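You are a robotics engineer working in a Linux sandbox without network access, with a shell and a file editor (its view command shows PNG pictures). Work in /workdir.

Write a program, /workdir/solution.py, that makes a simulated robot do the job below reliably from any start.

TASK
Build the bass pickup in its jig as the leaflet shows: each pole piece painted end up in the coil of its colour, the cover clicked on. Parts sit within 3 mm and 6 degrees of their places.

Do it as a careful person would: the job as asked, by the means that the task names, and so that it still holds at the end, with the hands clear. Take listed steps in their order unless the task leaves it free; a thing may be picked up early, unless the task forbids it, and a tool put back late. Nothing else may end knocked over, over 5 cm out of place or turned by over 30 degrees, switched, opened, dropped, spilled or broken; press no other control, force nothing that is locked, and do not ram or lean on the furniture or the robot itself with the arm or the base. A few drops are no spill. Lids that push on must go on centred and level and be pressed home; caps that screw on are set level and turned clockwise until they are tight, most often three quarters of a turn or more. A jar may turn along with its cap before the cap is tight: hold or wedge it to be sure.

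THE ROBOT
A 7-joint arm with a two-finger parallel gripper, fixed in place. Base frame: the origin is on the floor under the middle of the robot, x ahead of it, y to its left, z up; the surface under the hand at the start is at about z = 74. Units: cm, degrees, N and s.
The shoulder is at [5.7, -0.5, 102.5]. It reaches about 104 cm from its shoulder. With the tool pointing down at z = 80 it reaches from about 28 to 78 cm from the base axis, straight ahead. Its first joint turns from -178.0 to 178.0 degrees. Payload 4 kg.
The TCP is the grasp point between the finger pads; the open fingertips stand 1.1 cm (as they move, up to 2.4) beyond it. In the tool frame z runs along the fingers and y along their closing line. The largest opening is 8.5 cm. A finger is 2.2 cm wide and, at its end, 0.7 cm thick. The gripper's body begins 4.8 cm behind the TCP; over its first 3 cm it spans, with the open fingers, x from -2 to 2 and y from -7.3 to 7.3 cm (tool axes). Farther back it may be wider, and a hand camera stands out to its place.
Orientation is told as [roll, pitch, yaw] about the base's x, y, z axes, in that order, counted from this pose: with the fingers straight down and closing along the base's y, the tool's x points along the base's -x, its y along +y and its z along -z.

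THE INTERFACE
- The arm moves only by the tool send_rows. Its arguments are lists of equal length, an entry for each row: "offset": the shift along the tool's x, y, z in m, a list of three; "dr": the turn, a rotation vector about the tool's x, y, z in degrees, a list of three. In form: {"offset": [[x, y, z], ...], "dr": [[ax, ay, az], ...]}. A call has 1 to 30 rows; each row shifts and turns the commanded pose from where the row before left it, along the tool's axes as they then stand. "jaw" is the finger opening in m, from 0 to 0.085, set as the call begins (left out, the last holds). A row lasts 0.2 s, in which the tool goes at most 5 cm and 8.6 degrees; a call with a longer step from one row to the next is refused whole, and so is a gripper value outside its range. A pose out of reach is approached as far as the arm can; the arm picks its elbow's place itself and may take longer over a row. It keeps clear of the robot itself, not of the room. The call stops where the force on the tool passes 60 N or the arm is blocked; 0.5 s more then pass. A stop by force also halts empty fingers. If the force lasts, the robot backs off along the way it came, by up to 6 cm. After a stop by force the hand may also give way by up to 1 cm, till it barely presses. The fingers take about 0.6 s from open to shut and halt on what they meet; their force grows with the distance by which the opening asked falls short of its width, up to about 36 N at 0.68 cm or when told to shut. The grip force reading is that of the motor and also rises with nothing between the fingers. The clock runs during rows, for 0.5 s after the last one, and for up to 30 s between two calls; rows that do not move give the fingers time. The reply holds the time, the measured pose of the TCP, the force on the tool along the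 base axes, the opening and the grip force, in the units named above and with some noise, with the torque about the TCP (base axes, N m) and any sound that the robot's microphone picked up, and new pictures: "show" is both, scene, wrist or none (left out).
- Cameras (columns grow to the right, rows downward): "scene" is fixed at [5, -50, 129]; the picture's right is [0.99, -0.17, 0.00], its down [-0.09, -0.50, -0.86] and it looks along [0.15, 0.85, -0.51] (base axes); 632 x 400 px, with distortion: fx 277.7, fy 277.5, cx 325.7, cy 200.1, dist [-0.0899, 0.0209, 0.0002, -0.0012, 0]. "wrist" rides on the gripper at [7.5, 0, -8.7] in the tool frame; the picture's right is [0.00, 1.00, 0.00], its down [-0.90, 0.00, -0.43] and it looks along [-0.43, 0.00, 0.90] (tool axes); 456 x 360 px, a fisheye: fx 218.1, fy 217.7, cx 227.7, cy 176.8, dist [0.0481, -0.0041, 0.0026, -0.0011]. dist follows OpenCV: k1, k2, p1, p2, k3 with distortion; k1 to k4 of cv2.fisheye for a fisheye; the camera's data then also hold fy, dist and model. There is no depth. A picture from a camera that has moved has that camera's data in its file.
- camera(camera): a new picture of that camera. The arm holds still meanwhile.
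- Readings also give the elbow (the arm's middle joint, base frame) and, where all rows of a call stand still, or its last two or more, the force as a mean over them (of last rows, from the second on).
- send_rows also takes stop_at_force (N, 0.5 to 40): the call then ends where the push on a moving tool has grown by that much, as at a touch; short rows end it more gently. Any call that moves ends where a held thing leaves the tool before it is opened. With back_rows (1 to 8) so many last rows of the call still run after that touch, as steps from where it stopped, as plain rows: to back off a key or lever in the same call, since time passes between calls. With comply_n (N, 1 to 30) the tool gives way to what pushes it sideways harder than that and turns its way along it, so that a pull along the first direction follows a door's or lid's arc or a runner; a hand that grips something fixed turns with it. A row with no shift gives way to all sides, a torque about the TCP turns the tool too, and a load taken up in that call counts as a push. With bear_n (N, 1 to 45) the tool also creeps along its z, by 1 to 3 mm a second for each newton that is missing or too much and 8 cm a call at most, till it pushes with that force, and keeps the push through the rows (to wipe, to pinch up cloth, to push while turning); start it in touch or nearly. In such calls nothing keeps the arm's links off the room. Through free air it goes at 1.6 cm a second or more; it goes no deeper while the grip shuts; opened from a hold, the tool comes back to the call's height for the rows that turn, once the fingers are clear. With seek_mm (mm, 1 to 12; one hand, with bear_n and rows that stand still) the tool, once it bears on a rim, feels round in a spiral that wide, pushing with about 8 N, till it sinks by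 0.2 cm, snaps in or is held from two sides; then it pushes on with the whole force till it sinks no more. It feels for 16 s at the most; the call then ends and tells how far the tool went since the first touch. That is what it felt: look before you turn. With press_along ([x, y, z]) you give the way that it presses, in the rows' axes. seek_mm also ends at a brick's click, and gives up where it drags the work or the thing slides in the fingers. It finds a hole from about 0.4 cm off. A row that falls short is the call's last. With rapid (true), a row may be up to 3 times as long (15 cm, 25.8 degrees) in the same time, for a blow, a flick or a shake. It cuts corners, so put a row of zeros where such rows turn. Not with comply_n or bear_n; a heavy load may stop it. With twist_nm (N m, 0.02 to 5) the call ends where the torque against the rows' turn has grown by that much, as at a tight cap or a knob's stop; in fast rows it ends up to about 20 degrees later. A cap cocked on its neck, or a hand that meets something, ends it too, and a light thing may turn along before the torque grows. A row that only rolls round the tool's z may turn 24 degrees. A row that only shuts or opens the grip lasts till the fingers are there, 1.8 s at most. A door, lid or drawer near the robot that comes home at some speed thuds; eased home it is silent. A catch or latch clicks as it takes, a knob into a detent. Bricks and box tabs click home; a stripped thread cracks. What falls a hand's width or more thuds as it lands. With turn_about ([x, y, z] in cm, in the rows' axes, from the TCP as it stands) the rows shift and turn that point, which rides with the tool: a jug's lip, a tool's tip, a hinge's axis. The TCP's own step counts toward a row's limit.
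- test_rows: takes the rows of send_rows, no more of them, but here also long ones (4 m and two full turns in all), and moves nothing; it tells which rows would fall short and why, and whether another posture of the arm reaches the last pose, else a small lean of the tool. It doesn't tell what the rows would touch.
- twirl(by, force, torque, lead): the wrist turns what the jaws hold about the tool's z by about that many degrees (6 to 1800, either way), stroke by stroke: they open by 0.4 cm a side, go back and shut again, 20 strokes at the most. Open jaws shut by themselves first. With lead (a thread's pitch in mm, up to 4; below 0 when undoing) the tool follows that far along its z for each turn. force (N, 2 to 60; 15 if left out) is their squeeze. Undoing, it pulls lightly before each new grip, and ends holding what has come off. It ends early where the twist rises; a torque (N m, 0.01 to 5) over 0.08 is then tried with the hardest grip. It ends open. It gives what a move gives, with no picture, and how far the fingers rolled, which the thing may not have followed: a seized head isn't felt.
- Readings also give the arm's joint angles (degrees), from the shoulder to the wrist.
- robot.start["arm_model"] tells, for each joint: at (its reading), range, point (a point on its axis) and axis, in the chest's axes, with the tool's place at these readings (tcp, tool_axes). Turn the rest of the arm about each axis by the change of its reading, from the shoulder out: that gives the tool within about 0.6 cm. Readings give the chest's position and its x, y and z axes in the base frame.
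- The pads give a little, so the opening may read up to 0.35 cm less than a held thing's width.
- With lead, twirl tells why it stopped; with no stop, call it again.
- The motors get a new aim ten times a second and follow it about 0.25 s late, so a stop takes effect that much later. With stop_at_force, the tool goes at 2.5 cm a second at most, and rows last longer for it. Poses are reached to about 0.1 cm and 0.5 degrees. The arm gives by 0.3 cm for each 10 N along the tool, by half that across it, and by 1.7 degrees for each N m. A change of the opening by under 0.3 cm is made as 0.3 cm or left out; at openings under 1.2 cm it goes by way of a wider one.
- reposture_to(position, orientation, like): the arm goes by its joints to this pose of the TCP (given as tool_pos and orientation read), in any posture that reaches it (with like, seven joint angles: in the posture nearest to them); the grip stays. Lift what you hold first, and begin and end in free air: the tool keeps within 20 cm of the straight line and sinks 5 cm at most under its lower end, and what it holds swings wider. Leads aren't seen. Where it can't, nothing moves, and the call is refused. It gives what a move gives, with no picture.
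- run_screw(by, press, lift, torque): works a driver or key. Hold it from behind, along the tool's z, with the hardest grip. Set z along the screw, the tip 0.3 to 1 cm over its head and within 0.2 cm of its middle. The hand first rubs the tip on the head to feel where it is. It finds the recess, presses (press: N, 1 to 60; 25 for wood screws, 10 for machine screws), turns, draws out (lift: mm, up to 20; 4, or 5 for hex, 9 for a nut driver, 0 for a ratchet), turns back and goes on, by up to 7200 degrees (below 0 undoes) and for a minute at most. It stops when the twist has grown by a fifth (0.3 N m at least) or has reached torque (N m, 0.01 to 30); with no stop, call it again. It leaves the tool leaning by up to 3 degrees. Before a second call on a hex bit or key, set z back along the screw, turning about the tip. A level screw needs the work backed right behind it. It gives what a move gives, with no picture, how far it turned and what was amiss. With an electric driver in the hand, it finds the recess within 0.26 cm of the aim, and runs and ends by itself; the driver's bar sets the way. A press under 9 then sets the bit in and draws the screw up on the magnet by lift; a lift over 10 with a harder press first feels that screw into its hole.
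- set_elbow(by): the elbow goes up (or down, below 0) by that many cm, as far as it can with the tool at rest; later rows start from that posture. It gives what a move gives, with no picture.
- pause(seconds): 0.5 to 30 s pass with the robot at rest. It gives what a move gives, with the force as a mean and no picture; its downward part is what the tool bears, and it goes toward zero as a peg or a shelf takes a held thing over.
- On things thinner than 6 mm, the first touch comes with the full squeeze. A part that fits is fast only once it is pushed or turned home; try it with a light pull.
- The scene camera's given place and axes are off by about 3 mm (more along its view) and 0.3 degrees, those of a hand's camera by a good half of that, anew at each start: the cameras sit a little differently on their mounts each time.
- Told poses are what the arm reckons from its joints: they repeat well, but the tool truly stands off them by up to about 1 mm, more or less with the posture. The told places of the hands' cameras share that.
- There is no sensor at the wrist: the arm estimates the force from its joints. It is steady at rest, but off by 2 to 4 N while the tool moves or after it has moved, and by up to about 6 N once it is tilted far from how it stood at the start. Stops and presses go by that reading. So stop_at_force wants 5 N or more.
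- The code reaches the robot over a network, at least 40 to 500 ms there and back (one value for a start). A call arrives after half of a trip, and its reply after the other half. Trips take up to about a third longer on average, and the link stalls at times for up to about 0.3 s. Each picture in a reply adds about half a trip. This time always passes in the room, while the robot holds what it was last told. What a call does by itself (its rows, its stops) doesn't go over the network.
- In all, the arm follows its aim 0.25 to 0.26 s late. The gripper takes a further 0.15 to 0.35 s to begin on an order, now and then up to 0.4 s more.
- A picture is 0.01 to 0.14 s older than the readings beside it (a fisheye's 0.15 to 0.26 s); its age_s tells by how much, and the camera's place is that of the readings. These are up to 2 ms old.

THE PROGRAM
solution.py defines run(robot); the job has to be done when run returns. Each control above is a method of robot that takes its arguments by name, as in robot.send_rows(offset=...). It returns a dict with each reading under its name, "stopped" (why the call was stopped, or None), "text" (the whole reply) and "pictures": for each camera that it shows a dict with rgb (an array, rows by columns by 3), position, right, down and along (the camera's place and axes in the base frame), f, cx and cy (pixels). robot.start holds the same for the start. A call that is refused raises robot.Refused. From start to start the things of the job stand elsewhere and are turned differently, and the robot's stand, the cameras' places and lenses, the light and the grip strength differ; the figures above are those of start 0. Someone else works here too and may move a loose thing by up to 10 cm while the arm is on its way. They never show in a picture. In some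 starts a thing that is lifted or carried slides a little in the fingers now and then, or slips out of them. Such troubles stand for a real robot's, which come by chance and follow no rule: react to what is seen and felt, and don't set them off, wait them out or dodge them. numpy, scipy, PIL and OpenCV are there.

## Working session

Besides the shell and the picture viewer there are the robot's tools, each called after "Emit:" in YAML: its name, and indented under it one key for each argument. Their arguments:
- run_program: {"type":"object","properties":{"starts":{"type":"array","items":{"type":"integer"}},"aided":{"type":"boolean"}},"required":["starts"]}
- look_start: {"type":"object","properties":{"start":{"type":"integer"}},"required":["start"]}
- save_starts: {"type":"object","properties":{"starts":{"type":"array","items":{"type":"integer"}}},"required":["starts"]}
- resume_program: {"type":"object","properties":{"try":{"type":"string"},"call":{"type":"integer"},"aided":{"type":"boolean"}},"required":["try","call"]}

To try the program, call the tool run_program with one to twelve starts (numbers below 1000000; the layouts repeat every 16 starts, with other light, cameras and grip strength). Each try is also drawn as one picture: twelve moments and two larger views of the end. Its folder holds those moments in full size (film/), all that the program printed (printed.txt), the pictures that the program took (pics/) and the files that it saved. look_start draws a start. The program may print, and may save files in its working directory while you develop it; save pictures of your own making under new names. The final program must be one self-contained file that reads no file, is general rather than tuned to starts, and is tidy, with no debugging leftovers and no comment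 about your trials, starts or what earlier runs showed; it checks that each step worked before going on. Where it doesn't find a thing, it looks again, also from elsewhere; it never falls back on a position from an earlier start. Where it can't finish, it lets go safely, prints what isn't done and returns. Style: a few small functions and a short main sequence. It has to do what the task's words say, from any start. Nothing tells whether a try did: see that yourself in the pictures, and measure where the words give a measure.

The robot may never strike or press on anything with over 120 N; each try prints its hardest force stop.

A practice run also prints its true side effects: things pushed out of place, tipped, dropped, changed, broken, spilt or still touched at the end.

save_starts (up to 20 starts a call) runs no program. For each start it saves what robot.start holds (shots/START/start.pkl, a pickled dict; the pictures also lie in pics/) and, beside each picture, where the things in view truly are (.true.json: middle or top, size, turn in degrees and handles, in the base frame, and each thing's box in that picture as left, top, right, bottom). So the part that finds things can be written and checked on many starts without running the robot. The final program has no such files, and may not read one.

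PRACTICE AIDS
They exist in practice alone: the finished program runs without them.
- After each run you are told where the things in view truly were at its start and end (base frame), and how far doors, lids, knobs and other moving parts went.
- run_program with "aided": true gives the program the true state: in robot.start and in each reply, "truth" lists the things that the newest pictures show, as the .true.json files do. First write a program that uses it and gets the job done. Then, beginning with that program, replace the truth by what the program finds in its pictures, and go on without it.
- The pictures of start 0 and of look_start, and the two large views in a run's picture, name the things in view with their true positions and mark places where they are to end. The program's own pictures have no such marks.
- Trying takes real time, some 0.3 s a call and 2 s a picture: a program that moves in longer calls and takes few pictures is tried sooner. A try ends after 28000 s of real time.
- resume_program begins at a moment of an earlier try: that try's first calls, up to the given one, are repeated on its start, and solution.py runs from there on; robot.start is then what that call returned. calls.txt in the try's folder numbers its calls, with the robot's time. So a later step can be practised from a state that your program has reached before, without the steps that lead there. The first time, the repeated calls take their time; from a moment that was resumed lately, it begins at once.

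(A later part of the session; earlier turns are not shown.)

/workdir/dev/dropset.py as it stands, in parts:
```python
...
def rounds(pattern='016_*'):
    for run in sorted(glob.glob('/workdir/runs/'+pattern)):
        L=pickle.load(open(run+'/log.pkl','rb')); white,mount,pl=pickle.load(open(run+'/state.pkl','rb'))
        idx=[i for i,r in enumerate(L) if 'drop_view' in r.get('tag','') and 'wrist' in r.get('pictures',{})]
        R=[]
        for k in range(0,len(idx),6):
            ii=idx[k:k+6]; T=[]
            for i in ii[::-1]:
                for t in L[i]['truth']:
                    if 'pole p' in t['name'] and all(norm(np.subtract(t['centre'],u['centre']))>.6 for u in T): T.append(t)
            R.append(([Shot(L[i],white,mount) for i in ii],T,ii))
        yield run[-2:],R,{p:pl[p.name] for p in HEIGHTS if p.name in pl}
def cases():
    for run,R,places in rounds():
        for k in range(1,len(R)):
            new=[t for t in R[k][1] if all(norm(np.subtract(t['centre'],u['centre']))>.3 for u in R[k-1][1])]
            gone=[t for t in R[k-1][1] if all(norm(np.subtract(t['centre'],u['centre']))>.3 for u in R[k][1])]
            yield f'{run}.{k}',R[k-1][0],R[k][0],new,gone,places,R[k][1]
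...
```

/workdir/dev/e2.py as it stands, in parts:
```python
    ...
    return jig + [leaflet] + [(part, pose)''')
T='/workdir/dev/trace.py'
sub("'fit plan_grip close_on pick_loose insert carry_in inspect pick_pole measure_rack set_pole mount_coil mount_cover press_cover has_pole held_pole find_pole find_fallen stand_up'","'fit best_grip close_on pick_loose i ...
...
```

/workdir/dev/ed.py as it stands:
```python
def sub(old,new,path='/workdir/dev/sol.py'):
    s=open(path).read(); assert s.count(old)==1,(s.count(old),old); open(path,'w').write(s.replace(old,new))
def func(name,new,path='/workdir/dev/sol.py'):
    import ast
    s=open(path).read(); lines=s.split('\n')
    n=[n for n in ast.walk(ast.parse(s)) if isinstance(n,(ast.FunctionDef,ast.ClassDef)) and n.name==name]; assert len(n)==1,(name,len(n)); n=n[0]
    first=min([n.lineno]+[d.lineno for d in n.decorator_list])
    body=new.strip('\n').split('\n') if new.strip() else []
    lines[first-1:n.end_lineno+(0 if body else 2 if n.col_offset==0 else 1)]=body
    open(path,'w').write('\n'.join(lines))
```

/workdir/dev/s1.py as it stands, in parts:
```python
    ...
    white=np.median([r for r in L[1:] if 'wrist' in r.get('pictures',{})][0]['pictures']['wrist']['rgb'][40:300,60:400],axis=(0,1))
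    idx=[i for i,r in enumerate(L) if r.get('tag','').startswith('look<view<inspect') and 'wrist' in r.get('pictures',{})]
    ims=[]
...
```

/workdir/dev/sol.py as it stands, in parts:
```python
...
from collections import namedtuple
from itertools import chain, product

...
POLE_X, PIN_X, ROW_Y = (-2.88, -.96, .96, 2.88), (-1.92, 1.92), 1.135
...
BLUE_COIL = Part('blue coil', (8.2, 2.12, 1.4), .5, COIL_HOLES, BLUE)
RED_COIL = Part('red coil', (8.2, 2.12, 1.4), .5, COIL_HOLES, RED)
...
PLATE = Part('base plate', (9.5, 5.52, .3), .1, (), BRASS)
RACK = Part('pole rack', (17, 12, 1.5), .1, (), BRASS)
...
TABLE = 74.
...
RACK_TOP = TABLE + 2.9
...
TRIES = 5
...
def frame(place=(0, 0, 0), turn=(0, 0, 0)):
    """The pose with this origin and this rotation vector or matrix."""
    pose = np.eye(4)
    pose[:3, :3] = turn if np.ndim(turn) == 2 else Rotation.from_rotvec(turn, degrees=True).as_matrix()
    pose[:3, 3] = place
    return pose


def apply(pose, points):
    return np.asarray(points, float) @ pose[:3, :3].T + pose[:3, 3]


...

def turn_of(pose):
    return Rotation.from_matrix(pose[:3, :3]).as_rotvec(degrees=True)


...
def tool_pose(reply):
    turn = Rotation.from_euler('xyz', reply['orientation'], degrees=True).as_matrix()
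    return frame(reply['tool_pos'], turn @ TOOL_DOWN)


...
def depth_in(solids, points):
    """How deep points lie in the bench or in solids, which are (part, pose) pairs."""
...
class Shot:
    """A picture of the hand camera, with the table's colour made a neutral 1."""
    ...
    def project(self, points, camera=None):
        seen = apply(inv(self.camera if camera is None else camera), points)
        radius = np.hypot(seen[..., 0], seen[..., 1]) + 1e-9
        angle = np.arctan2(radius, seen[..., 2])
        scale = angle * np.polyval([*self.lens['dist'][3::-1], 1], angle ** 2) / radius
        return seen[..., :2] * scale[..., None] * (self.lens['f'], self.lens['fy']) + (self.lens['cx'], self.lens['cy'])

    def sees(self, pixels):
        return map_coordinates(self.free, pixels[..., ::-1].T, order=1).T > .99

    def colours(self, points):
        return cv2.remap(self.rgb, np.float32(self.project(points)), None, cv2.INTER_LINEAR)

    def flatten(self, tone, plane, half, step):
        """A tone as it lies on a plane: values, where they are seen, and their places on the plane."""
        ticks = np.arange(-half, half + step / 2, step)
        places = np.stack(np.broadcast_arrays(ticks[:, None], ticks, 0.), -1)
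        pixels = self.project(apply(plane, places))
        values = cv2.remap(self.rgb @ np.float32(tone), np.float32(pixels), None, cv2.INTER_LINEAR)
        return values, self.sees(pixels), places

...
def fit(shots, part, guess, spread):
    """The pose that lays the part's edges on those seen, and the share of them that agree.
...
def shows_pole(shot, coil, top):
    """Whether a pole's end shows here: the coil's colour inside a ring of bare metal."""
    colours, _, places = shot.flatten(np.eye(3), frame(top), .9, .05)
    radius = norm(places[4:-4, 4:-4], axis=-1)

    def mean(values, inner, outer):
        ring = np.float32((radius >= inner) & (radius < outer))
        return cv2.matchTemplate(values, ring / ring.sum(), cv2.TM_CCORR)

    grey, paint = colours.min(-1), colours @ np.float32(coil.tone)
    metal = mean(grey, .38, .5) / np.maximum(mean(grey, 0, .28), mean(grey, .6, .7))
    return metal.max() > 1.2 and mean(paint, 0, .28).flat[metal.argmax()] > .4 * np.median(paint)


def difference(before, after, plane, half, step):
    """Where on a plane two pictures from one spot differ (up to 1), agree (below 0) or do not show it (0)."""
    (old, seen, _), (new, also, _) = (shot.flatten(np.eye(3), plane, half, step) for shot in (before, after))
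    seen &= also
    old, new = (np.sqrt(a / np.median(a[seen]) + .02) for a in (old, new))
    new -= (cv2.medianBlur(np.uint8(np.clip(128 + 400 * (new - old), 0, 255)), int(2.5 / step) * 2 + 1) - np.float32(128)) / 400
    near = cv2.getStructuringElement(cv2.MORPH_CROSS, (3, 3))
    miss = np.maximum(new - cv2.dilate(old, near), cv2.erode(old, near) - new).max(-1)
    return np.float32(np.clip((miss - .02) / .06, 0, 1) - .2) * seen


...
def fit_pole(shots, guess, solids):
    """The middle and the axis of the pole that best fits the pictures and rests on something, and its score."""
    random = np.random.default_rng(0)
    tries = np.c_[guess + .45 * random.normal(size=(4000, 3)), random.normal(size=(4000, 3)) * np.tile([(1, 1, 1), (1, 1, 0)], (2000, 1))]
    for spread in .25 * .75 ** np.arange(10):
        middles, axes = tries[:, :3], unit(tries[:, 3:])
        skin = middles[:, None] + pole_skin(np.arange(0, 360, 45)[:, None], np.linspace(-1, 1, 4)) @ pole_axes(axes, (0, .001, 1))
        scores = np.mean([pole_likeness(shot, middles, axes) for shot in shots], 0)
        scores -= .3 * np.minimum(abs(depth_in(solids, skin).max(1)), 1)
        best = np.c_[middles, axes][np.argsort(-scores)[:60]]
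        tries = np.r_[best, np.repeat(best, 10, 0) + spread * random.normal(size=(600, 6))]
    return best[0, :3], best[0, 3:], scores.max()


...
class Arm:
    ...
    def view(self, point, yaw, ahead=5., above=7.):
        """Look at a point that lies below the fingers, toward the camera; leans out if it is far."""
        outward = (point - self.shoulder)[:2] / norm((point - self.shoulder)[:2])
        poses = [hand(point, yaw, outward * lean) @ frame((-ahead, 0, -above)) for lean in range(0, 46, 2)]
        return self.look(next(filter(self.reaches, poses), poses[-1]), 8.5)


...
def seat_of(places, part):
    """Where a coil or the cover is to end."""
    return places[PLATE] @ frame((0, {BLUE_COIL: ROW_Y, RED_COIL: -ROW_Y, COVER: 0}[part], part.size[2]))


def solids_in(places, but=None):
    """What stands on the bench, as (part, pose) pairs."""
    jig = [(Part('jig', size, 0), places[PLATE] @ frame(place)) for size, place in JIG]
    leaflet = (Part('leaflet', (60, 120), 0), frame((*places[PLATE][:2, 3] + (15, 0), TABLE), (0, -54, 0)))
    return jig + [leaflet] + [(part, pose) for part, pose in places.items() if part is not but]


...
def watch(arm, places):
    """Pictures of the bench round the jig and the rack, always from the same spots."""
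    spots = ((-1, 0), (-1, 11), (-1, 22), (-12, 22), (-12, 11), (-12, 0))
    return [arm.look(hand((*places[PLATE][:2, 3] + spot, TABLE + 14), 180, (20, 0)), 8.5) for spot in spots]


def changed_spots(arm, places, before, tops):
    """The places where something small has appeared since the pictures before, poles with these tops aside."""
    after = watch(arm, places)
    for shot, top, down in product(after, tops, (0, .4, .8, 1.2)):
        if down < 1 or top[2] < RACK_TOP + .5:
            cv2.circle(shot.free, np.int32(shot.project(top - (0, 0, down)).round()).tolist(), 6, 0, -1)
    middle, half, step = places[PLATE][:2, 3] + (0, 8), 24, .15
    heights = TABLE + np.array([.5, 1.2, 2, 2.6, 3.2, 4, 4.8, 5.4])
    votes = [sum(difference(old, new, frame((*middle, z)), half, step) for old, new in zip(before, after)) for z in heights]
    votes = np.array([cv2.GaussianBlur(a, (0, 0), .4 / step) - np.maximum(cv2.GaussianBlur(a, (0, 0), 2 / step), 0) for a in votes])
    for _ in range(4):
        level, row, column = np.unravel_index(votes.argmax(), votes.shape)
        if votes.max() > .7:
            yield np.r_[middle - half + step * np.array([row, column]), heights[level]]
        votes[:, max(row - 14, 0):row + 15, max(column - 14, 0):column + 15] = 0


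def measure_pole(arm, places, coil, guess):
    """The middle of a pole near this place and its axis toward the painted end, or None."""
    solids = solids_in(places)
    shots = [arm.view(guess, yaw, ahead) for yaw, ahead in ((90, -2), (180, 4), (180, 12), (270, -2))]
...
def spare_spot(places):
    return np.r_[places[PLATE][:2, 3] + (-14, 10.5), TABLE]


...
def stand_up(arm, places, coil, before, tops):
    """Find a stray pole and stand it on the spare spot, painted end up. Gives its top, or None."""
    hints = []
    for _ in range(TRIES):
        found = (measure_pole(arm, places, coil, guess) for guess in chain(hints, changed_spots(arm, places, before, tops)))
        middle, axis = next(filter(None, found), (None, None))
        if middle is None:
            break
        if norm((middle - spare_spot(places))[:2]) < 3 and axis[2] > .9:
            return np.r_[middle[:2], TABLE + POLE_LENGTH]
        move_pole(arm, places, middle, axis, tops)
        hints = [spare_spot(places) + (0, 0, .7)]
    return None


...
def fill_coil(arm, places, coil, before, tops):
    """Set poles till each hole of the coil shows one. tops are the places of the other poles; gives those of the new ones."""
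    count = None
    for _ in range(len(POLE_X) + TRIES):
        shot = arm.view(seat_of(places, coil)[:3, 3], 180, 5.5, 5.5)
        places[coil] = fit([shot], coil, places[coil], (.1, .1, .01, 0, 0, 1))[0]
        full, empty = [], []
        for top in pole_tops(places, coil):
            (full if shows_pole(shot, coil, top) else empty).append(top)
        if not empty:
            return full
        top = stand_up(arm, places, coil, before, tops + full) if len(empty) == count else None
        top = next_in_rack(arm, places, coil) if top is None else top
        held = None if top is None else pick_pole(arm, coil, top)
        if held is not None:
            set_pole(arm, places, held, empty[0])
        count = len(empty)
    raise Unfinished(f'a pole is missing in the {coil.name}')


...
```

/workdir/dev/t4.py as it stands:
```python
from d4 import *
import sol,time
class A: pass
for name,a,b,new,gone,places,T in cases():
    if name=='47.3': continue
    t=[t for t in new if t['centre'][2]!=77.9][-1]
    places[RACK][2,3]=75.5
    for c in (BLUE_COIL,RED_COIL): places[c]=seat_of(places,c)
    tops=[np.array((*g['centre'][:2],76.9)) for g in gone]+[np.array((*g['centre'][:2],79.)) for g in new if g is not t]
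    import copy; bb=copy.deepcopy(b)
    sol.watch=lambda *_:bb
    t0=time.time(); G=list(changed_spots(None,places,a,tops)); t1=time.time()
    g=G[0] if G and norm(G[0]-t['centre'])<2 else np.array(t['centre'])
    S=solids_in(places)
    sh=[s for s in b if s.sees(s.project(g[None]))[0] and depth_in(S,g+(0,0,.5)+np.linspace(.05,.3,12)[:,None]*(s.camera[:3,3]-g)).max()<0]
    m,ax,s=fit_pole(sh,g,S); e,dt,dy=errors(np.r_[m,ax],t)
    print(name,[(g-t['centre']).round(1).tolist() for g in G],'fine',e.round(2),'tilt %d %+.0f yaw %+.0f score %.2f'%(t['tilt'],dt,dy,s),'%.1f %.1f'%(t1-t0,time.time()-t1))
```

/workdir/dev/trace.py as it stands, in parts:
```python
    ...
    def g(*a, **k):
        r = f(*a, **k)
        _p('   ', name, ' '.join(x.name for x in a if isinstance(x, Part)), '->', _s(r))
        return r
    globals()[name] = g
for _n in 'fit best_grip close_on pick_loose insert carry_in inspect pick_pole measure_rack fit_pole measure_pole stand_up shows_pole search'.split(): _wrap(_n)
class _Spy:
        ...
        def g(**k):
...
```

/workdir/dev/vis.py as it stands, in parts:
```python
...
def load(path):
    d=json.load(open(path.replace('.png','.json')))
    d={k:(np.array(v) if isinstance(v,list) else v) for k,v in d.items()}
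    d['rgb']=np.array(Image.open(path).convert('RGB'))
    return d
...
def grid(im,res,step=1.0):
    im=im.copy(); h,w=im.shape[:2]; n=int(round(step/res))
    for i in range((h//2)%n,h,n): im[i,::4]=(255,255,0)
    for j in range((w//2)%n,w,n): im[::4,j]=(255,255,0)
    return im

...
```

```bash
cd /workdir/dev; cat > e3.py <<'EOF'
from ed import *
func('changed_spots','''
def changed_spots(arm, places, before, tops):
    """The places where something small has appeared since the pictures before, poles with these tops aside."""
    after = watch(arm, places)
    for shot, top, down in product(after, tops, (0, .4, .8, 1.3)):
        if down < 1 or top[2] < RACK_TOP + .5:
            cv2.circle(shot.free, np.int32(shot.project(top - (0, 0, down)).round()).tolist(), 6, 0, -1)
    votes, spots = [], []
    for height in (.5, 1.1, 2, 2.6, 3.1, 3.8, 4.8, 5.4):
        plane = frame((*places[PLATE][:2, 3] + (0, 8), TABLE + height))
        change = sum(difference(old, new, plane) for old, new in zip(before, after))
        spots.append(apply(plane, grid(24, .15)))
        small = cv2.GaussianBlur(change, (0, 0), 2.7) - np.maximum(cv2.GaussianBlur(change, (0, 0), 13), 0)
        votes.append(small * (depth_in(solids_in(places), spots[-1]) < -.3))
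    votes, spots = np.ravel(votes), np.reshape(spots, (-1, 3))
    while votes.max() > max(.6, np.sort(votes)[-1] * 0):
        spot = spots[votes.argmax()]
        yield spot
        votes[norm((spots - spot)[:, :2], axis=1) < 2] = 0
'''.replace("max(.6, np.sort(votes)[-1] * 0)",".6"))
func('difference','''
def difference(before, after, plane):
    """Where on a plane two pictures from one spot differ (above 0), agree (below 0) or do not show it (0)."""
    (old, seen, _), (new, also, _) = (shot.flatten(np.eye(3), plane, 24, .15) for shot in (before, after))
    seen &= also
    old, new = (np.sqrt(a / np.median(a[seen]) + .02) for a in (old, new))
    new -= (cv2.medianBlur(np.uint8(np.clip(128 + 400 * (new - old), 0, 255)), 35) - np.float32(128)) / 400
    near = cv2.getStructuringElement(cv2.MORPH_CROSS, (3, 3))
    miss = np.maximum(new - cv2.dilate(old, near), cv2.erode(old, near) - new).max(-1)
    return np.float32(np.clip((miss - .02) / .06, 0, 1) - .2) * seen
''')
sub('''        ticks = np.arange(-half, half + step / 2, step)
        places = np.stack(np.broadcast_arrays(ticks[:, None], ticks, 0.), -1)
''','''        places = grid(half, step)
''')
sub('''def turn_of(pose):''','''def grid(half, step):
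    ticks = np.arange(-half, half + step / 2, step)
    return np.stack(np.broadcast_arrays(ticks[:, None], ticks, 0.), -1)


def turn_of(pose):''')
sub('''        scores -= .3 * np.minimum(abs(depth_in(solids, skin).max(1)), 1)
''','''        scores -= .3 * np.minimum(abs(depth_in(solids, skin).max(1)), 1) + .15 * norm((middles - guess)[:, :2], axis=1) ** 2
''')
sub('''    hints = []
    for _ in range(TRIES):
        found = (measure_pole(arm, places, coil, guess) for guess in chain(hints, changed_spots(arm, places, before, tops)))
''','''    for _ in range(TRIES):
        found = (measure_pole(arm, places, coil, spot) for spot in islice(changed_spots(arm, places, before, tops), 4))
''')
sub("        hints = [spare_spot(places) + (0, 0, .7)]\n","")
sub("import chain, product","import islice, product")
sub("(-12, 22), (-12, 11), (-12, 0))","(-14, 22), (-14, 11), (-14, 0))")
sub("(-14, 10.5), TABLE]","(-13.5, 10.5), TABLE]")
EOF
python3 e3.py; python3 t4.py
```

```text
38.1 [[0.2, -0.3, -0.5], [-1.6, 21.3, -2.3], [-1.6, 13.4, -2.3], [-1.5, 17.4, -2.3]] fine [ 0.07 -0.07  0.05] tilt 9 +6 yaw +0 score 0.81 2.7 0.8
38.2 [[-0.0, 0.0, 0.0], [-0.0, 7.8, -1.1]] fine [ 0.1  -0.    0.03] tilt 90 -1 yaw +0 score 0.78 2.3 0.7
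38.3 [[0.4, -0.2, -0.5], [3.4, 18.6, -3.3]] fine [ 0.21 -0.14  0.03] tilt 0 +7 yaw +0 score 0.66 2.3 0.7
38.4 [[-0.1, -0.1, 0.0]] fine [ 0.07  0.03 -0.12] tilt 90 -0 yaw -0 score 0.72 2.2 0.8
41.1 [[-0.1, 0.1, 0.0], [-3.7, 7.9, 1.5], [-3.9, 11.8, 1.5], [2.1, 3.7, 1.5]] fine [-0.13 -0.05  0.  ] tilt 90 -2 yaw +1 score 0.85 2.4 0.9
41.2 [[-0.4, -0.4, 0.0], [0.2, 18.8, -1.1]] fine [-0.09 -0.05  0.07] tilt 90 -1 yaw +1 score 0.70 2.3 0.8
41.3 [[0.2, -0.1, -0.6], [-1.5, 9.5, -2.4]] fine [-0.1  -0.    0.09] tilt 32 -4 yaw +0 score 0.84 2.4 0.9
41.4 [[0.2, -0.2, -0.5], [-0.5, 5.5, -0.5], [-0.2, -2.2, 0.6]] fine [ 0.01 -0.03  0.11] tilt 0 +5 yaw +0 score 0.85 2.4 0.9
41.5 [[-0.5, 0.2, 0.0], [-2.3, 10.4, 1.5]] fine [0.03 0.69 0.61] tilt 90 -45 yaw -16 score 0.57 2.3 0.9
41.6 [[-0.0, -0.1, 0.1], [3.7, 18.4, -3.3]] fine [-0.07 -0.09  0.1 ] tilt 0 +2 yaw +0 score 0.76 2.3 0.8
42.1 [[0.0, -0.1, 0.6], [-2.2, 13.7, 1.5], [-2.1, 9.9, 1.5], [3.5, 5.6, 1.5]] fine [ 0.07  0.02 -0.11] tilt 90 -0 yaw -0 score 0.76 2.5 0.6
42.2 [[-0.6, -0.3, 0.0], [-0.7, 14.0, 1.5], [1.4, 0.2, 0.0]] fine [ 0.01  0.05 -0.04] tilt 90 -1 yaw -3 score 0.70 2.5 0.9
42.3 [[-0.2, -0.1, 0.0], [-6.8, 6.8, -1.1]] fine [ 0.11  0.01 -0.03] tilt 90 -1 yaw -1 score 0.72 2.3 0.6
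42.4 [[0.1, 0.1, 0.0], [-1.3, 20.5, -1.8]] fine [ 0.02  0.   -0.19] tilt 90 -3 yaw -0 score 0.94 2.3 0.8
42.5 [[0.2, -0.1, 0.1], [3.7, 15.8, -3.3]] fine [ 0.11 -0.06  0.06] tilt 0 +3 yaw +0 score 0.78 2.3 0.7
42.6 [[0.1, -0.3, -0.5], [1.3, 5.1, -0.5], [0.5, -2.2, 2.9]] fine [0.06 0.03 0.06] tilt 0 +2 yaw +0 score 0.82 2.3 0.8
45.1 [[-0.5, -0.3, 0.0], [-8.0, 7.9, 1.5], [-8.0, 12.0, 1.5], [-2.5, 3.6, 1.5]] fine [ 0.05 -0.03 -0.04] tilt 90 -2 yaw +3 score 0.57 2.4 0.7
45.2 [[-0.5, 0.3, 0.0], [-1.8, 26.4, -1.1]] fine [0.06 0.09 0.03] tilt 89 -6 yaw -5 score 0.74 2.3 0.5
45.3 [[0.2, -0.2, 0.2], [-1.0, 7.2, -1.6]] fine [0.05 0.02 0.  ] tilt 0 +2 yaw +0 score 0.75 2.3 0.8
45.4 [[0.2, -0.1, -0.5], [-0.3, 6.3, -0.5], [0.6, -2.1, -0.5]] fine [0.06 0.02 0.05] tilt 0 +2 yaw +0 score 0.82 2.4 0.8
45.5 [[0.2, -0.1, 0.0], [1.9, 8.2, 1.5]] fine [ 0.05  0.05 -0.05] tilt 90 -0 yaw +2 score 0.79 2.3 0.8
45.6 [[-0.1, 0.3, 0.0], [3.8, 9.0, 1.5]] fine [ 0.02  0.02 -0.07] tilt 90 -0 yaw -0 score 0.75 2.3 0.8
47.1 [[-0.1, -0.5, -0.5], [-4.9, 4.6, -0.5], [-4.9, 0.6, -0.5], [1.1, 8.4, -0.5], [0.3, -2.4, 2.9]] fine [-0.02 -0.05  0.07] tilt 0 +4 yaw +0 score 0.71 2.5 0.7
47.2 [[0.2, -0.1, 0.2], [-1.4, 18.5, -1.6]] fine [0.01 0.01 0.07] tilt 0 +3 yaw +0 score 0.75 2.4 0.8
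47.4 [[-0.2, -0.1, 0.0], [2.1, 5.3, 0.0], [-0.6, -2.1, 1.1]] fine [-0.13 -0.01 -0.11] tilt 90 -1 yaw +1 score 0.83 2.4 0.8
```

```bash
cd /workdir/dev; cat > t5.py <<'EOF'
from d4 import *
import sol,time,copy,inspect as ins
src=ins.getsource(sol.changed_spots).replace("yield spot","yield spot, votes.max()").replace("> .6","> .3"); exec(src,sol.__dict__)
dsrc=ins.getsource(sol.difference)
C=[c for c in cases() if c[0]!='47.3']
def one(c):
    name,a,b,new,gone,places,T=c
    t=[t for t in new if t['centre'][2]!=77.9][-1]
    places[RACK][2,3]=75.5
    for c in (BLUE_COIL,RED_COIL): places[c]=seat_of(places,c)
    tops=[np.array((*g['centre'][:2],76.9)) for g in gone]+[np.array((*g['centre'][:2],79.)) for g in new if g is not t]
    bb=copy.deepcopy(b); sol.watch=lambda *_:bb
    G=list(islice(sol.changed_spots(None,places,a,tops),5))
    return max([v for g,v in G if norm((g-t['centre'])[:2])<1]+[0]), max([v for g,v in G if norm((g-t['centre'])[:2])>3]+[0])
from multiprocessing import Pool
for off in (0,.04,.08):
    exec(dsrc.replace("new - cv2.dilate(old, near)","new - cv2.dilate(old, near) - %f"%off),sol.__dict__)
    with Pool(2) as p: r=np.array(p.map(one,C))
    print(off,'true',np.sort(r[:,0])[:8].round(2),'false',np.sort(r[:,1])[::-1][:8].round(2))
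EOF
python3 t5.py
```

```text
0 true [1.16 1.78 1.92 2.49 2.65 2.69 2.8  2.86] false [1.7  1.42 1.01 0.98 0.94 0.94 0.94 0.94]
0.04 true [1.1  1.65 1.8  2.29 2.5  2.59 2.63 2.72] false [0.49 0.36 0.32 0.3  0.3  0.   0.   0.  ]
0.08 true [1.07 1.59 1.72 2.22 2.42 2.49 2.51 2.6 ] false [0.48 0.32 0.3  0.3  0.   0.   0.   0.  ]
```

```bash
cd /workdir/dev; python3 - <<'EOF'
from ed import *
sub("    miss = np.maximum(new - cv2.dilate(old, near), cv2.erode(old, near) - new).max(-1)\n","    miss = np.maximum(new - cv2.dilate(old, near) - .05, cv2.erode(old, near) - new).max(-1)  # a shadow's going is no change\n")
EOF
cat > t6.py <<'EOF'
from dropset import *
import sol, inspect as ins
exec(ins.getsource(sol.shows_pole).replace("return metal.max() > 1.2 and mean(paint, 0, .28).flat[metal.argmax()] > .4 * np.median(paint)","return metal.max(), mean(paint, 0, .28).flat[metal.argmax()] / np.median(paint)"),sol.__dict__)
F,E=[],[]
for run in sorted(glob.glob('/workdir/runs/01[3-6]_*')):
    L=pickle.load(open(run+'/log.pkl','rb'))
    white=np.median([r for r in L[1:] if 'wrist' in r.get('pictures',{})][0]['pictures']['wrist']['rgb'][40:300,60:400],axis=(0,1))
    for i,r in enumerate(L):
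        if r.get('tag','').startswith('look<view<inspect') and 'wrist' in r.get('pictures',{}) and abs(abs(r['orientation'][2])-180)<5:
            s=Shot(r,white,np.eye(4))
            for coil in (BLUE_COIL,RED_COIL):
                c=[t for t in r['truth'] if t['name']==coil.name.replace(' ',' pickup ')]
                if not c or abs(c[0]['centre'][2]-77.6)>.1: continue
                for x in POLE_X:
                    top=np.array((c[0]['centre'][0],c[0]['centre'][1]+x,79))
                    full=any('pole p' in t['name'] and norm(top-(0,0,1.05)-t['centre'])<.3 for t in r['truth'])
                    (F if full else E).append((*sol.shows_pole(s,coil,top),coil is RED_COIL))
F,E=np.array(F),np.array(E)
for red in (0,1):
    f,e=F[F[:,2]==red],E[E[:,2]==red]
    print(len(f),'full metal',np.percentile(f[:,0],[0,5,50]).round(2),'paint',np.percentile(f[:,1],[0,5,50]).round(2),len(e),'empty metal',np.percentile(e[:,0],[50,95,100]).round(2),'paint',np.percentile(e[:,1],[50,95,100]).round(2))
EOF
python3 t6.py
```

```text
147 full metal [0.99 1.18 1.54] paint [0.54 1.04 1.17] 145 empty metal [1.02 1.19 1.44] paint [0.37 0.82 1.19]
36 full metal [1.01 1.1  1.4 ] paint [0.67 1.   1.19] 256 empty metal [0.98 1.11 1.23] paint [0.77 1.03 1.21]
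```

```bash
cd /workdir/dev; python3 - <<'EOF'
from ed import *
func('shows_pole','''
def shows_paint(shot, coil, top):
    """Whether the coil's colour shows at this place, as strongly as round about it."""
    paint, _, places = shot.flatten(coil.tone, frame(top), .9, .05)
    return paint[norm(places, axis=-1) < .18].mean() > .6 * np.percentile(paint, 75)
''')
sub('''        shot = arm.view(seat_of(places, coil)[:3, 3], 180, 5.5, 5.5)
        places[coil] = fit([shot], coil, places[coil], (.1, .1, .01, 0, 0, 1))[0]
''','''        aslant, above = (arm.view(seat_of(places, coil)[:3, 3], 180, ahead, 5.5) for ahead in (0, 6.5))
        places[coil] = fit([above], coil, seat_of(places, coil), (.2, .2, 0, 0, 0, 2))[0]
''')
sub("(full if shows_pole(shot, coil, top) else empty)","(full if shows_paint(above, coil, top) and shows_paint(aslant, coil, top) else empty)")
sub("shows_pole search","search",'/workdir/dev/trace.py')
EOF
cd ..; ./mk "pole=.5"
```

```text
(no output)
```

Emit:
run_program:
  starts: [48,49]
  aided: true

```text
start 48: the program ran to its end; ended at 1079 s after 513 calls; force stops 0; side effects: none; picture: runs/017_start48/film.png
truly, at the start (base frame, cm): red pickup coil middle [64.3, -24.6, 75.5], turned -80.0 degrees; blue pickup coil middle [69.5, -27.5, 75.5], turned -86.0 degrees; pickup cover middle [75.5, -23.1, 75.6], turned -84.0 degrees
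truly, at the end (base frame, cm): red pickup coil middle [69.9, -7.1, 77.6], turned -90.0 degrees; red tipped pole piece middle [60.9, 2.9, 74.5], turned -5.0 degrees; red tipped pole piece middle [68.1, 8.1, 75.8], turned -90.0 degrees; red tipped pole piece middle [74.1, 16.1, 75.8], turned -90.0 degrees; red tipped pole piece middle [74.1, 12.1, 75.8], turned -90.0 degrees; blue pickup coil middle [72.1, -7.0, 77.6], turned -90.0 degrees; blue tipped pole piece middle [72.1, -4.1, 77.9], turned -46.0 degrees; blue tipped pole piece middle [72.1, -6.0, 77.9], turned -87.0 degrees; blue tipped pole piece middle [72.1, -8.0, 77.9], turned -168.0 degrees; blue tipped pole piece middle [74.1, 8.1, 75.8], turned -90.0 degrees; pickup cover middle [75.5, -23.1, 75.6], turned -84.0 degrees; pickup base plate middle [71.0, -7.0, 77.2], turned -90.0 degrees; pickup jig middle [71.0, -7.0, 75.6], turned -90.0 degrees; pickup leaflet middle [96.7, -6.2, 87.3], turned -89.0 degrees; coil board middle [71.0, -27.0, 74.4], turned -90.0 degrees; pole rack middle [71.1, 14.1, 74.7], turned -90.0 degrees
Not finished: a pole is missing in the blue coil
seeks 2 sounds [] [(73, 'set_pole', 'injected drop'), (162, 'set_pole', 'injected drop'), (413, 'set_pole', 'injected drop'), (502, 'set_pole', 'injected drop')] cpu 54

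start 49: the program ran to its end; ended at 1276 s after 595 calls; force stops 0; side effects: none; picture: runs/017_start49/film.png
truly, at the start (base frame, cm): red pickup coil middle [60.1, -13.3, 75.1], turned 174.0 degrees; blue pickup coil middle [58.5, -21.3, 75.5], turned 35.0 degrees; pickup cover middle [73.4, -17.7, 75.6], turned -30.0 degrees; pole rack middle [66.3, 19.4, 74.7], turned -95.0 degrees; pickup base plate middle [66.0, -2.0, 77.2], turned -90.0 degrees; pickup jig middle [66.0, -2.0, 75.6], turned -90.0 degrees
truly, at the end (base frame, cm): red pickup coil middle [64.9, -2.0, 77.6], turned 89.0 degrees; red tipped pole piece middle [67.1, -2.9, 77.9], turned -114.0 degrees; red tipped pole piece middle [62.7, 13.7, 75.8], turned -95.0 degrees; red tipped pole piece middle [69.4, 21.1, 75.8], turned -95.0 degrees; red tipped pole piece middle [69.1, 17.2, 75.8], turned -95.0 degrees; blue pickup coil middle [67.1, -2.0, 77.6], turned -90.0 degrees; blue tipped pole piece middle [67.2, -1.0, 77.9], turned -75.0 degrees; blue tipped pole piece middle [67.2, 0.9, 77.9], turned -105.0 degrees; blue tipped pole piece middle [69.8, 25.1, 75.8], turned -95.0 degrees; blue tipped pole piece middle [52.2, 8.4, 75.0], turned -105.0 degrees; pickup cover middle [73.4, -17.7, 75.6], turned -30.0 degrees; pickup base plate middle [66.0, -2.0, 77.2], turned -90.0 degrees; pickup jig middle [66.0, -2.0, 75.6], turned -90.0 degrees; pole rack middle [66.3, 19.4, 74.7], turned -95.0 degrees; coil board middle [66.0, -22.0, 74.4], turned -90.0 degrees; pickup leaflet middle [91.2, -4.1, 87.3], turned -93.0 degrees
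Not finished: a pole is missing in the blue coil
seeks 4 sounds [] [(63, 'set_pole', 'injected drop'), (164, 'set_pole', 'injected drop'), (251, 'set_pole', 'injected drop'), (340, 'set_pole', 'injected drop'), (584, 'set_down', 'the force on the tool change')] cpu 60
```

```bash
cd /workdir/dev; cat > brief.py <<'EOF'
import sys,pickle,glob,numpy as np
run=glob.glob('/workdir/runs/*'+sys.argv[1])[-1] if '_' in sys.argv[1] else sorted(glob.glob('/workdir/runs/*_start'+sys.argv[1]))[-1]
L=pickle.load(open(run+'/log.pkl','rb')); a,b=(int(sys.argv[2]),int(sys.argv[3])) if len(sys.argv)>3 else (0,9999)
notes={}; k=0
for l in open(run+'/trace.txt'):
    if l[0].isdigit(): k=int(l.split()[0])
    else: notes.setdefault(k,[]).append(l.strip())
prev=[]; pend={}
for i,r in enumerate(L[:b+1]):
    for t in r.get('truth',[]):
        if any(w in t['name'] for w in ('p coil','cover','pole p')):
            n=(t['name'].replace('pickup ','').replace(' tipped pole piece','P'),np.array(t['centre']),t['yaw'],t['tilt'])
            if not any(n[0]==p[0] and np.linalg.norm(n[1]-p[1])<.25 and abs(n[3]-p[3])<6 for p in prev[-40:]):
                prev.append(n); pend[n[0]]=n
    ns=[n for n in notes.get(i,[]) if n.split()[0] not in ('fit','search','fit_pole','carry_in') or '-v' in sys.argv]
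    if (ns or r.get('stopped') or r.get('heard') or r.get('tag','').startswith('jaws<let_go')) :
        if i>=a: print(i,r.get('tag','')[:24],*r.get('tool_pos',()),'w',r.get('width'),str(r['stopped'] or '').replace('stopped in ','')[:30],r.get('heard',''),'|',' ; '.join(ns),*[f'[{n[0]} {n[1].tolist()} {n[2]:.0f} t{n[3]}]' for n in pend.values()])
        pend={}
EOF
python3 brief.py 48 60 420
```

```text
65 look<watch<changed_spots 56.99 -6.94 87.95 w 8.52   | stand_up blue coil -> None
70 jaws<close_on<pick_pole 68.09 16.16 78.56 w 0.96   | close_on  -> True ; pick_pole blue coil -> (0.00 0.00 1.66 yaw 0.1 tilt 0.1)
73 set_pole<fill_coil 72.08 -4.08 83.28 w 0.0 injected drop  |  [blueP [69.8, 7.6, 76.5] -89 t0]
74 jaws<let_go<set_pole 72.09 -4.07 83.3 w 1.0   | 
94 look<view<measure_pole 69.68 9.48 82.96 w 8.52   | measure_pole blue coil -> [69.77, 7.67, 76.56] [0.01, 0.01, 1.0] ; best_grip pole -> (69.77 7.67 79.15 yaw -9.8 tilt 0.0) 2.09
99 jaws<close_on<move_pole 69.8 7.74 79.13 w 0.92   | close_on  -> True
105 jaws<let_go<set_down 57.59 3.55 77.66 w 1.8   |  [blueP [57.6, 3.5, 75.1] -56 t2]
124 look<view<measure_pole 57.7 5.27 81.53 w 8.52   | measure_pole blue coil -> [57.58, 3.52, 75.05] [0.02, -0.0, 1.0] ; stand_up blue coil -> [57.58, 3.52, 76.1]
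129 jaws<close_on<pick_pole 57.56 3.46 77.75 w 0.96   | close_on  -> True ; pick_pole blue coil -> (0.02 0.00 1.65 yaw -0.0 tilt 0.3)
135 insert<set_pole<fill_coi 72.09 -4.07 81.43 w 0.96   | insert  -> True [blueP [72.1, -4.1, 78.8] -56 t0]
136 jaws<let_go<set_pole 72.09 -4.07 81.43 w 1.88   |  [blueP [72.1, -4.1, 77.9] -46 t0]
144 jaws<close_on<pick_pole 68.12 12.12 78.54 w 0.96   | close_on  -> True ; pick_pole blue coil -> (0.01 0.00 1.64 yaw 0.0 tilt 0.1)
150 insert<set_pole<fill_coi 72.11 -6.02 81.46 w 0.96   | insert  -> True [blueP [74.1, 8.1, 75.8] -90 t0] [cover [75.5, -23.1, 75.6] -84 t0] [redP [74.1, 12.1, 75.8] -90 t0]
151 jaws<let_go<set_pole 72.11 -6.02 81.46 w 1.92   |  [blueP [72.1, -6.0, 77.9] -88 t0]
159 jaws<close_on<pick_pole 74.04 20.1 78.6 w 0.96   | close_on  -> True ; pick_pole blue coil -> (0.03 0.00 1.70 yaw 0.1 tilt 0.1)
162 set_pole<fill_coil 72.06 -7.9 83.3 w 0.0 injected drop  |  [blueP [74.1, 1.5, 75.0] 124 t180]
163 jaws<let_go<set_pole 72.06 -7.9 83.3 w 1.0   | 
183 look<view<measure_pole 74.21 3.78 81.48 w 8.52   | measure_pole blue coil -> [74.11, 1.56, 75.17] [-0.1, -0.02, -0.99] ; best_grip pole -> (74.26 2.55 77.80 yaw -98.3 tilt 0.0) 1.75
188 jaws<close_on<move_pole 74.29 2.52 77.8 w 0.92   | close_on  -> True
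194 jaws<let_go<set_down 56.68 3.91 77.76 w 1.8   |  [blueP [57.6, 3.5, 75.1] -159 t177] [blue coil [72.2, -7.0, 77.6] -90 t0]
213 look<view<measure_pole 57.85 5.32 81.42 w 8.52   | measure_pole blue coil -> [57.62, 3.53, 75.06] [-0.0, -0.02, 1.0] ; stand_up blue coil -> [57.62, 3.53, 76.1]
218 jaws<close_on<pick_pole 57.61 3.46 77.75 w 0.92   | close_on  -> True ; pick_pole blue coil -> (0.03 0.00 1.65 yaw -0.3 tilt 0.2)
224 insert<set_pole<fill_coi 72.12 -7.97 81.45 w 0.92   | insert  -> True [blueP [72.1, -8.0, 78.8] -159 t180] [red coil [69.9, -7.0, 77.6] -90 t0]
225 jaws<let_go<set_pole 72.11 -7.94 81.37 w 1.76   |  [blueP [72.1, -8.0, 77.9] -164 t180]
238 look<view<measure_pole 72.27 -5.96 85.8 w 8.52   | measure_pole blue coil -> [72.7, -8.44, 79.43] [-0.05, 0.51, 0.86] ; best_grip pole -> (72.70 -8.44 82.11 yaw -84.4 tilt 0.0) 2.06
243 close_on<move_pole<stand 72.71 -8.47 84.46 w 2.0   | close_on  -> False
253 look<view<measure_pole 72.25 -5.96 85.79 w 8.52   | measure_pole blue coil -> [72.77, -8.29, 79.41] [-0.09, 0.34, 0.94] ; best_grip pole -> (72.77 -8.29 82.11 yaw -74.7 tilt 0.0) 2.06
258 close_on<move_pole<stand 72.73 -8.3 84.52 w 2.08   | close_on  -> False
268 look<view<measure_pole 72.25 -5.91 85.74 w 8.52   | measure_pole blue coil -> [72.79, -8.37, 79.43] [-0.08, 0.44, 0.9] ; best_grip pole -> (72.79 -8.37 82.13 yaw -80.0 tilt 0.0) 2.06
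273 close_on<move_pole<stand 72.8 -8.46 84.43 w 2.08   | close_on  -> False
283 look<view<measure_pole 72.28 -5.97 85.81 w 8.52   | measure_pole blue coil -> [71.91, -7.89, 79.45] [-0.27, 0.05, 0.96] ; best_grip pole -> (71.91 -7.89 82.13 yaw -10.9 tilt 0.0) 2.06
288 close_on<move_pole<stand 71.88 -7.91 84.6 w 2.08   | close_on  -> False
298 look<view<measure_pole 72.25 -5.96 85.79 w 8.52   | measure_pole blue coil -> [72.77, -8.26, 79.44] [-0.09, 0.34, 0.93] ; best_grip pole -> (72.77 -8.26 82.13 yaw -75.0 tilt 0.0) 2.06
303 close_on<move_pole<stand 72.74 -8.29 84.52 w 2.08   | close_on  -> False ; stand_up blue coil -> None
308 jaws<close_on<pick_pole 68.11 20.16 78.58 w 0.96   | close_on  -> True ; pick_pole blue coil -> (-0.01 0.00 1.68 yaw -0.1 tilt 0.3)
314 insert<set_pole<fill_coi 72.3 -7.85 82.78 w 0.96 row 10: the force on the tool   |  [redP [72.2, -7.9, 80.0] -90 t0]
315 insert<set_pole<fill_coi 72.28 -7.86 82.74 w 0.96   | insert  -> False
318 insert<set_pole<fill_coi 72.2 -7.93 82.74 w 0.96 row 9: the force on the tool c  |  [redP [71.9, -8.0, 80.1] -91 t4]
319 insert<set_pole<fill_coi 72.04 -7.8 82.73 w 0.96   | insert  -> False
324 jaws<let_go<set_down 57.51 3.72 77.79 w 1.92   |  [redP [57.4, 3.7, 75.1] -90 t4]
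345 look<view<measure_pole 57.39 5.7 81.49 w 8.52   | measure_pole blue coil -> [57.34, 3.77, 75.04] [0.01, 0.0, -1.0]
350 jaws<close_on<move_pole 57.38 3.75 77.78 w 0.96   | close_on  -> True
356 jaws<let_go<set_down 57.6 5.82 76.58 w 1.92   |  [redP [57.6, 3.9, 74.5] -1 t90]
375 look<view<measure_pole 57.84 5.84 81.46 w 8.52   | measure_pole blue coil -> [57.63, 4.0, 74.48] [0.01, -1.0, 0.0] [blueP [72.1, -4.1, 77.9] -46 t0]
380 jaws<close_on<move_pole 57.71 2.07 76.47 w 0.92   | close_on  -> True
386 jaws<let_go<set_down 57.55 5.51 76.9 w 1.8   |  [redP [57.6, 3.4, 75.1] 83 t180] [cover [75.5, -23.1, 75.6] -84 t0] [blueP [74.1, 8.1, 75.8] -90 t0]
405 look<view<measure_pole 57.73 5.25 81.49 w 8.52   | measure_pole blue coil -> [57.55, 3.5, 75.06] [0.02, -0.01, 1.0] ; stand_up blue coil -> [57.55, 3.5, 76.1] [blueP [72.1, -6.0, 77.9] -87 t0]
410 jaws<close_on<pick_pole 57.56 3.53 77.76 w 0.96   | close_on  -> True ; pick_pole blue coil -> (0.00 0.00 1.66 yaw 0.1 tilt 0.4)
413 set_pole<fill_coil 72.15 -7.85 83.2 w 0.0 injected drop  |  [redP [64.7, -4.6, 74.5] -5 t90]
414 jaws<let_go<set_pole 72.15 -7.85 83.2 w 1.0   | 
```

```bash
cd /workdir/dev; python3 brief.py 48 0 64 | cut -c1-260; cat > c1.py <<'EOF'
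from dropset import *
for run in sorted(glob.glob('/workdir/runs/01[3-9]_*')+glob.glob('/workdir/runs/00[89]_*')):
    L=pickle.load(open(run+'/log.pkl','rb'))
    white=np.median([r for r in L[1:] if 'wrist' in r.get('pictures',{})][0]['pictures']['wrist']['rgb'][40:300,60:400],axis=(0,1))
    C={}
    for r in L:
        if 'wrist' not in r.get('pictures',{}) or 'tool_pos' not in r or r['width']<2: continue
        s=None
        for t in r.get('truth',[]):
            if 'pole p' in t['name'] and (t['tilt']<3 or t['tilt']>177):
                s=s or Shot(r,white,np.eye(4)); top=np.add(t['centre'],(0,0,1.05))
                if norm(top-s.camera[:3,3])<17 and s.sees(s.project(top[None]))[0]:
                    C.setdefault(t['name'][:3] if t['tilt']<3 else 'bare',[]).append(s.colours(top[None,None])[0,0])
    print(run[-11:],'white',white.round(),*[f'{k} {np.median(v,0).round(2)} {(np.median(np.array(v)/np.sum(v,1)[:,None],0)).round(2)}' for k,v in sorted(C.items())])
EOF
python3 c1.py
```

```text
8 look<view<measure_rack 71.01 12.35 83.37 w 8.52   | measure_rack pole rack -> (71.10 14.19 75.50 yaw 90.6 tilt 0.0) [red coil [64.3, -24.6, 75.5] -80 t0] [blue coil [69.5, -27.5, 75.5] -86 t0] [cover [75.5, -23.1, 75.6] -84 t0] [redP [74.1, 12.1, 75.8] -90 t
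13 look<view<measure_loose 60.57 -27.72 83.17 w 8.52   | best_grip blue coil -> (69.51 -27.38 77.86 yaw -85.6 tilt 1.2) 3.32
17 jaws<close_on<pick_loose 69.58 -27.44 77.91 w 2.12   | close_on  -> True ; pick_loose blue coil -> (0.00 0.02 1.76 yaw -179.9 tilt 0.4)
23 insert<carry_in<mount_co 72.14 -6.88 80.44 w 2.12   | insert  -> True [blue coil [72.1, -6.9, 78.0] -90 t1]
24 jaws<let_go<mount_coil 72.14 -6.88 80.45 w 3.04   |  [blue coil [72.1, -6.9, 77.6] -90 t0]
27 look<view<inspect 72.17 -1.42 83.73 w 8.52   | inspect blue coil -> True
31 look<view<measure_loose 55.36 -25.24 83.21 w 8.52   | best_grip red coil -> (64.28 -24.51 77.91 yaw -80.0 tilt 0.4) 3.32
35 jaws<close_on<pick_loose 64.32 -24.66 78.02 w 2.12   | close_on  -> True ; pick_loose red coil -> (-0.09 -0.06 1.82 yaw -180.0 tilt 0.4)
41 insert<carry_in<mount_co 69.94 -7.01 80.7 w 2.12   | insert  -> True [red coil [69.9, -7.0, 78.2] -90 t2]
42 jaws<let_go<mount_coil 69.94 -7.01 80.7 w 3.04   |  [red coil [69.9, -7.0, 77.6] -90 t0]
45 look<view<inspect 69.91 -1.5 83.72 w 8.52   | inspect red coil -> True
56 look<pick_pole<fill_coil 68.03 20.07 81.13 w 2.4   | pick_pole blue coil -> None
008_start16 white [129. 115.  84.] blu [0.42 0.54 1.07] [0.22 0.28 0.5 ] red [1.02 0.37 0.36] [0.58 0.22 0.2 ]
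008_start17 white [100.  90.  70.] blu [0.35 0.5  0.99] [0.2  0.28 0.53] red [0.99 0.33 0.29] [0.63 0.19 0.18]
008_start18 white [127. 112.  85.] blu [0.4  0.55 1.03] [0.2  0.28 0.52] red [0.95 0.35 0.33] [0.6  0.21 0.19]
008_start19 white [122. 108.  88.] blu [0.36 0.51 0.98] [0.21 0.28 0.51] red [1.02 0.33 0.29] [0.6  0.21 0.19]
008_start20 white [116. 104.  81.] blu [0.46 0.61 1.09] [0.21 0.28 0.51] red [1.14 0.38 0.35] [0.6  0.21 0.19]
008_start21 white [129. 120.  94.] blu [0.39 0.5  0.97] [0.22 0.28 0.5 ] red [0.97 0.32 0.28] [0.58 0.22 0.2 ]
008_start22 white [119. 106.  79.] blu [0.47 0.61 1.1 ] [0.22 0.28 0.51] red [1.09 0.37 0.34] [0.61 0.2  0.19]
008_start23 white [106. 101.  81.] blu [0.48 0.64 1.11] [0.22 0.29 0.49] red [0.91 0.43 0.41] [0.52 0.25 0.23]
009_start24 white [138. 121.  92.] blu [0.47 0.58 0.99] [0.23 0.29 0.49] red [0.88 0.32 0.29] [0.59 0.21 0.19]
009_start25 white [131. 113.  85.] blu [0.43 0.5  0.86] [0.25 0.29 0.46] red [0.92 0.37 0.33] [0.58 0.23 0.2 ]
009_start26 white [122. 109.  86.] blu [0.46 0.59 1.06] [0.22 0.28 0.49] red [0.94 0.32 0.3 ] [0.6  0.21 0.19]
009_start27 white [113. 100.  78.] blu [0.51 0.66 1.14] [0.22 0.28 0.5 ] red [1.12 0.37 0.34] [0.61 0.21 0.19]
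009_start28 white [129. 120.  97.] blu [0.39 0.53 1.  ] [0.2  0.28 0.52] red [0.97 0.36 0.35] [0.58 0.21 0.21]
009_start29 white [122. 109.  80.] blu [0.38 0.53 1.01] [0.2  0.28 0.52] red [0.91 0.31 0.27] [0.6  0.21 0.19]
009_start30 white [117. 104.  81.] blu [0.39 0.53 1.02] [0.2  0.28 0.52] red [1.   0.34 0.3 ] [0.62 0.2  0.18]
009_start31 white [126. 110.  82.] blu [0.4  0.52 0.95] [0.21 0.28 0.51] red [0.93 0.29 0.26] [0.62 0.2  0.18]
/013_start7 white [87. 95. 74.] blu [0.54 0.59 0.99] [0.26 0.27 0.46] red [1.2  0.5  0.47] [0.55 0.23 0.22]
014_start32 white [120. 112.  84.] blu [0.45 0.59 1.16] [0.21 0.27 0.52] red [1.03 0.36 0.37] [0.58 0.21 0.21]
014_start33 white [115. 109.  88.] blu [0.41 0.5  0.86] [0.23 0.28 0.49] red [0.86 0.37 0.35] [0.54 0.23 0.22]
014_start34 white [95. 89. 71.] blu [0.36 0.51 0.97] [0.19 0.28 0.54] red [0.92 0.34 0.32] [0.59 0.21 0.2 ]
014_start35 white [124. 120.  99.] blu [0.42 0.53 0.88] [0.22 0.28 0.5 ] red [1.   0.43 0.43] [0.55 0.23 0.22]
014_start36 white [124. 116.  90.] blu [0.36 0.51 0.97] [0.2  0.27 0.53] red [0.9  0.33 0.31] [0.57 0.21 0.21]
014_start37 white [112. 109.  85.] blu [0.41 0.48 0.78] [0.24 0.29 0.47] red [0.85 0.45 0.45] [0.5  0.25 0.25]
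015_start39 white [ 97. 106.  87.] blu [0.56 0.59 0.98] [0.27 0.27 0.46] red [1.14 0.45 0.43] [0.56 0.23 0.21]
015_start40 white [100.  89.  67.] blu [0.36 0.52 0.95] [0.2  0.27 0.52] red [0.96 0.4  0.38] [0.56 0.23 0.21]
015_start43 white [130. 117.  88.] blu [0.44 0.56 0.99] [0.22 0.28 0.51] red [0.94 0.44 0.44] [0.53 0.24 0.23]
015_start44 white [124. 113.  81.] blu [0.34 0.48 0.97] [0.18 0.26 0.56] red [0.88 0.3  0.3 ] [0.6 0.2 0.2]
015_start46 white [105.  97.  76.] blu [0.49 0.59 0.98] [0.24 0.28 0.49] red [0.91 0.37 0.36] [0.56 0.23 0.22]
016_start38 white [126. 117.  84.] blu [0.41 0.53 0.99] [0.21 0.27 0.51] red [0.87 0.36 0.36] [0.56 0.22 0.22]
016_start41 white [118. 111.  90.] blu [0.43 0.61 1.09] [0.21 0.28 0.51] red [0.87 0.34 0.34] [0.58 0.21 0.21]
016_start42 white [110. 105.  82.] blu [0.48 0.61 1.09] [0.22 0.28 0.51] red [0.94 0.38 0.37] [0.57 0.22 0.21]
016_start45 white [130. 117.  91.] blu [0.49 0.66 1.2 ] [0.21 0.28 0.51] red [1.08 0.39 0.38] [0.57 0.22 0.21]
016_start47 white [101.  94.  77.] bare [0.91 0.93 0.98] [0.32 0.33 0.35] blu [0.45 0.62 1.13] [0.21 0.28 0.51] red [0.94 0.35 0.34] [0.58 0.22 0.2 ]
017_start48 white [142. 131.  94.] bare [0.53 0.48 0.48] [0.35 0.32 0.32] blu [0.37 0.51 0.98] [0.2  0.27 0.53] red [0.86 0.34 0.34] [0.58 0.21 0.21]
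017_start49 white [110. 102.  80.] blu [0.4  0.55 1.02] [0.2  0.27 0.53] red [0.91 0.32 0.31] [0.61 0.2  0.19]
```

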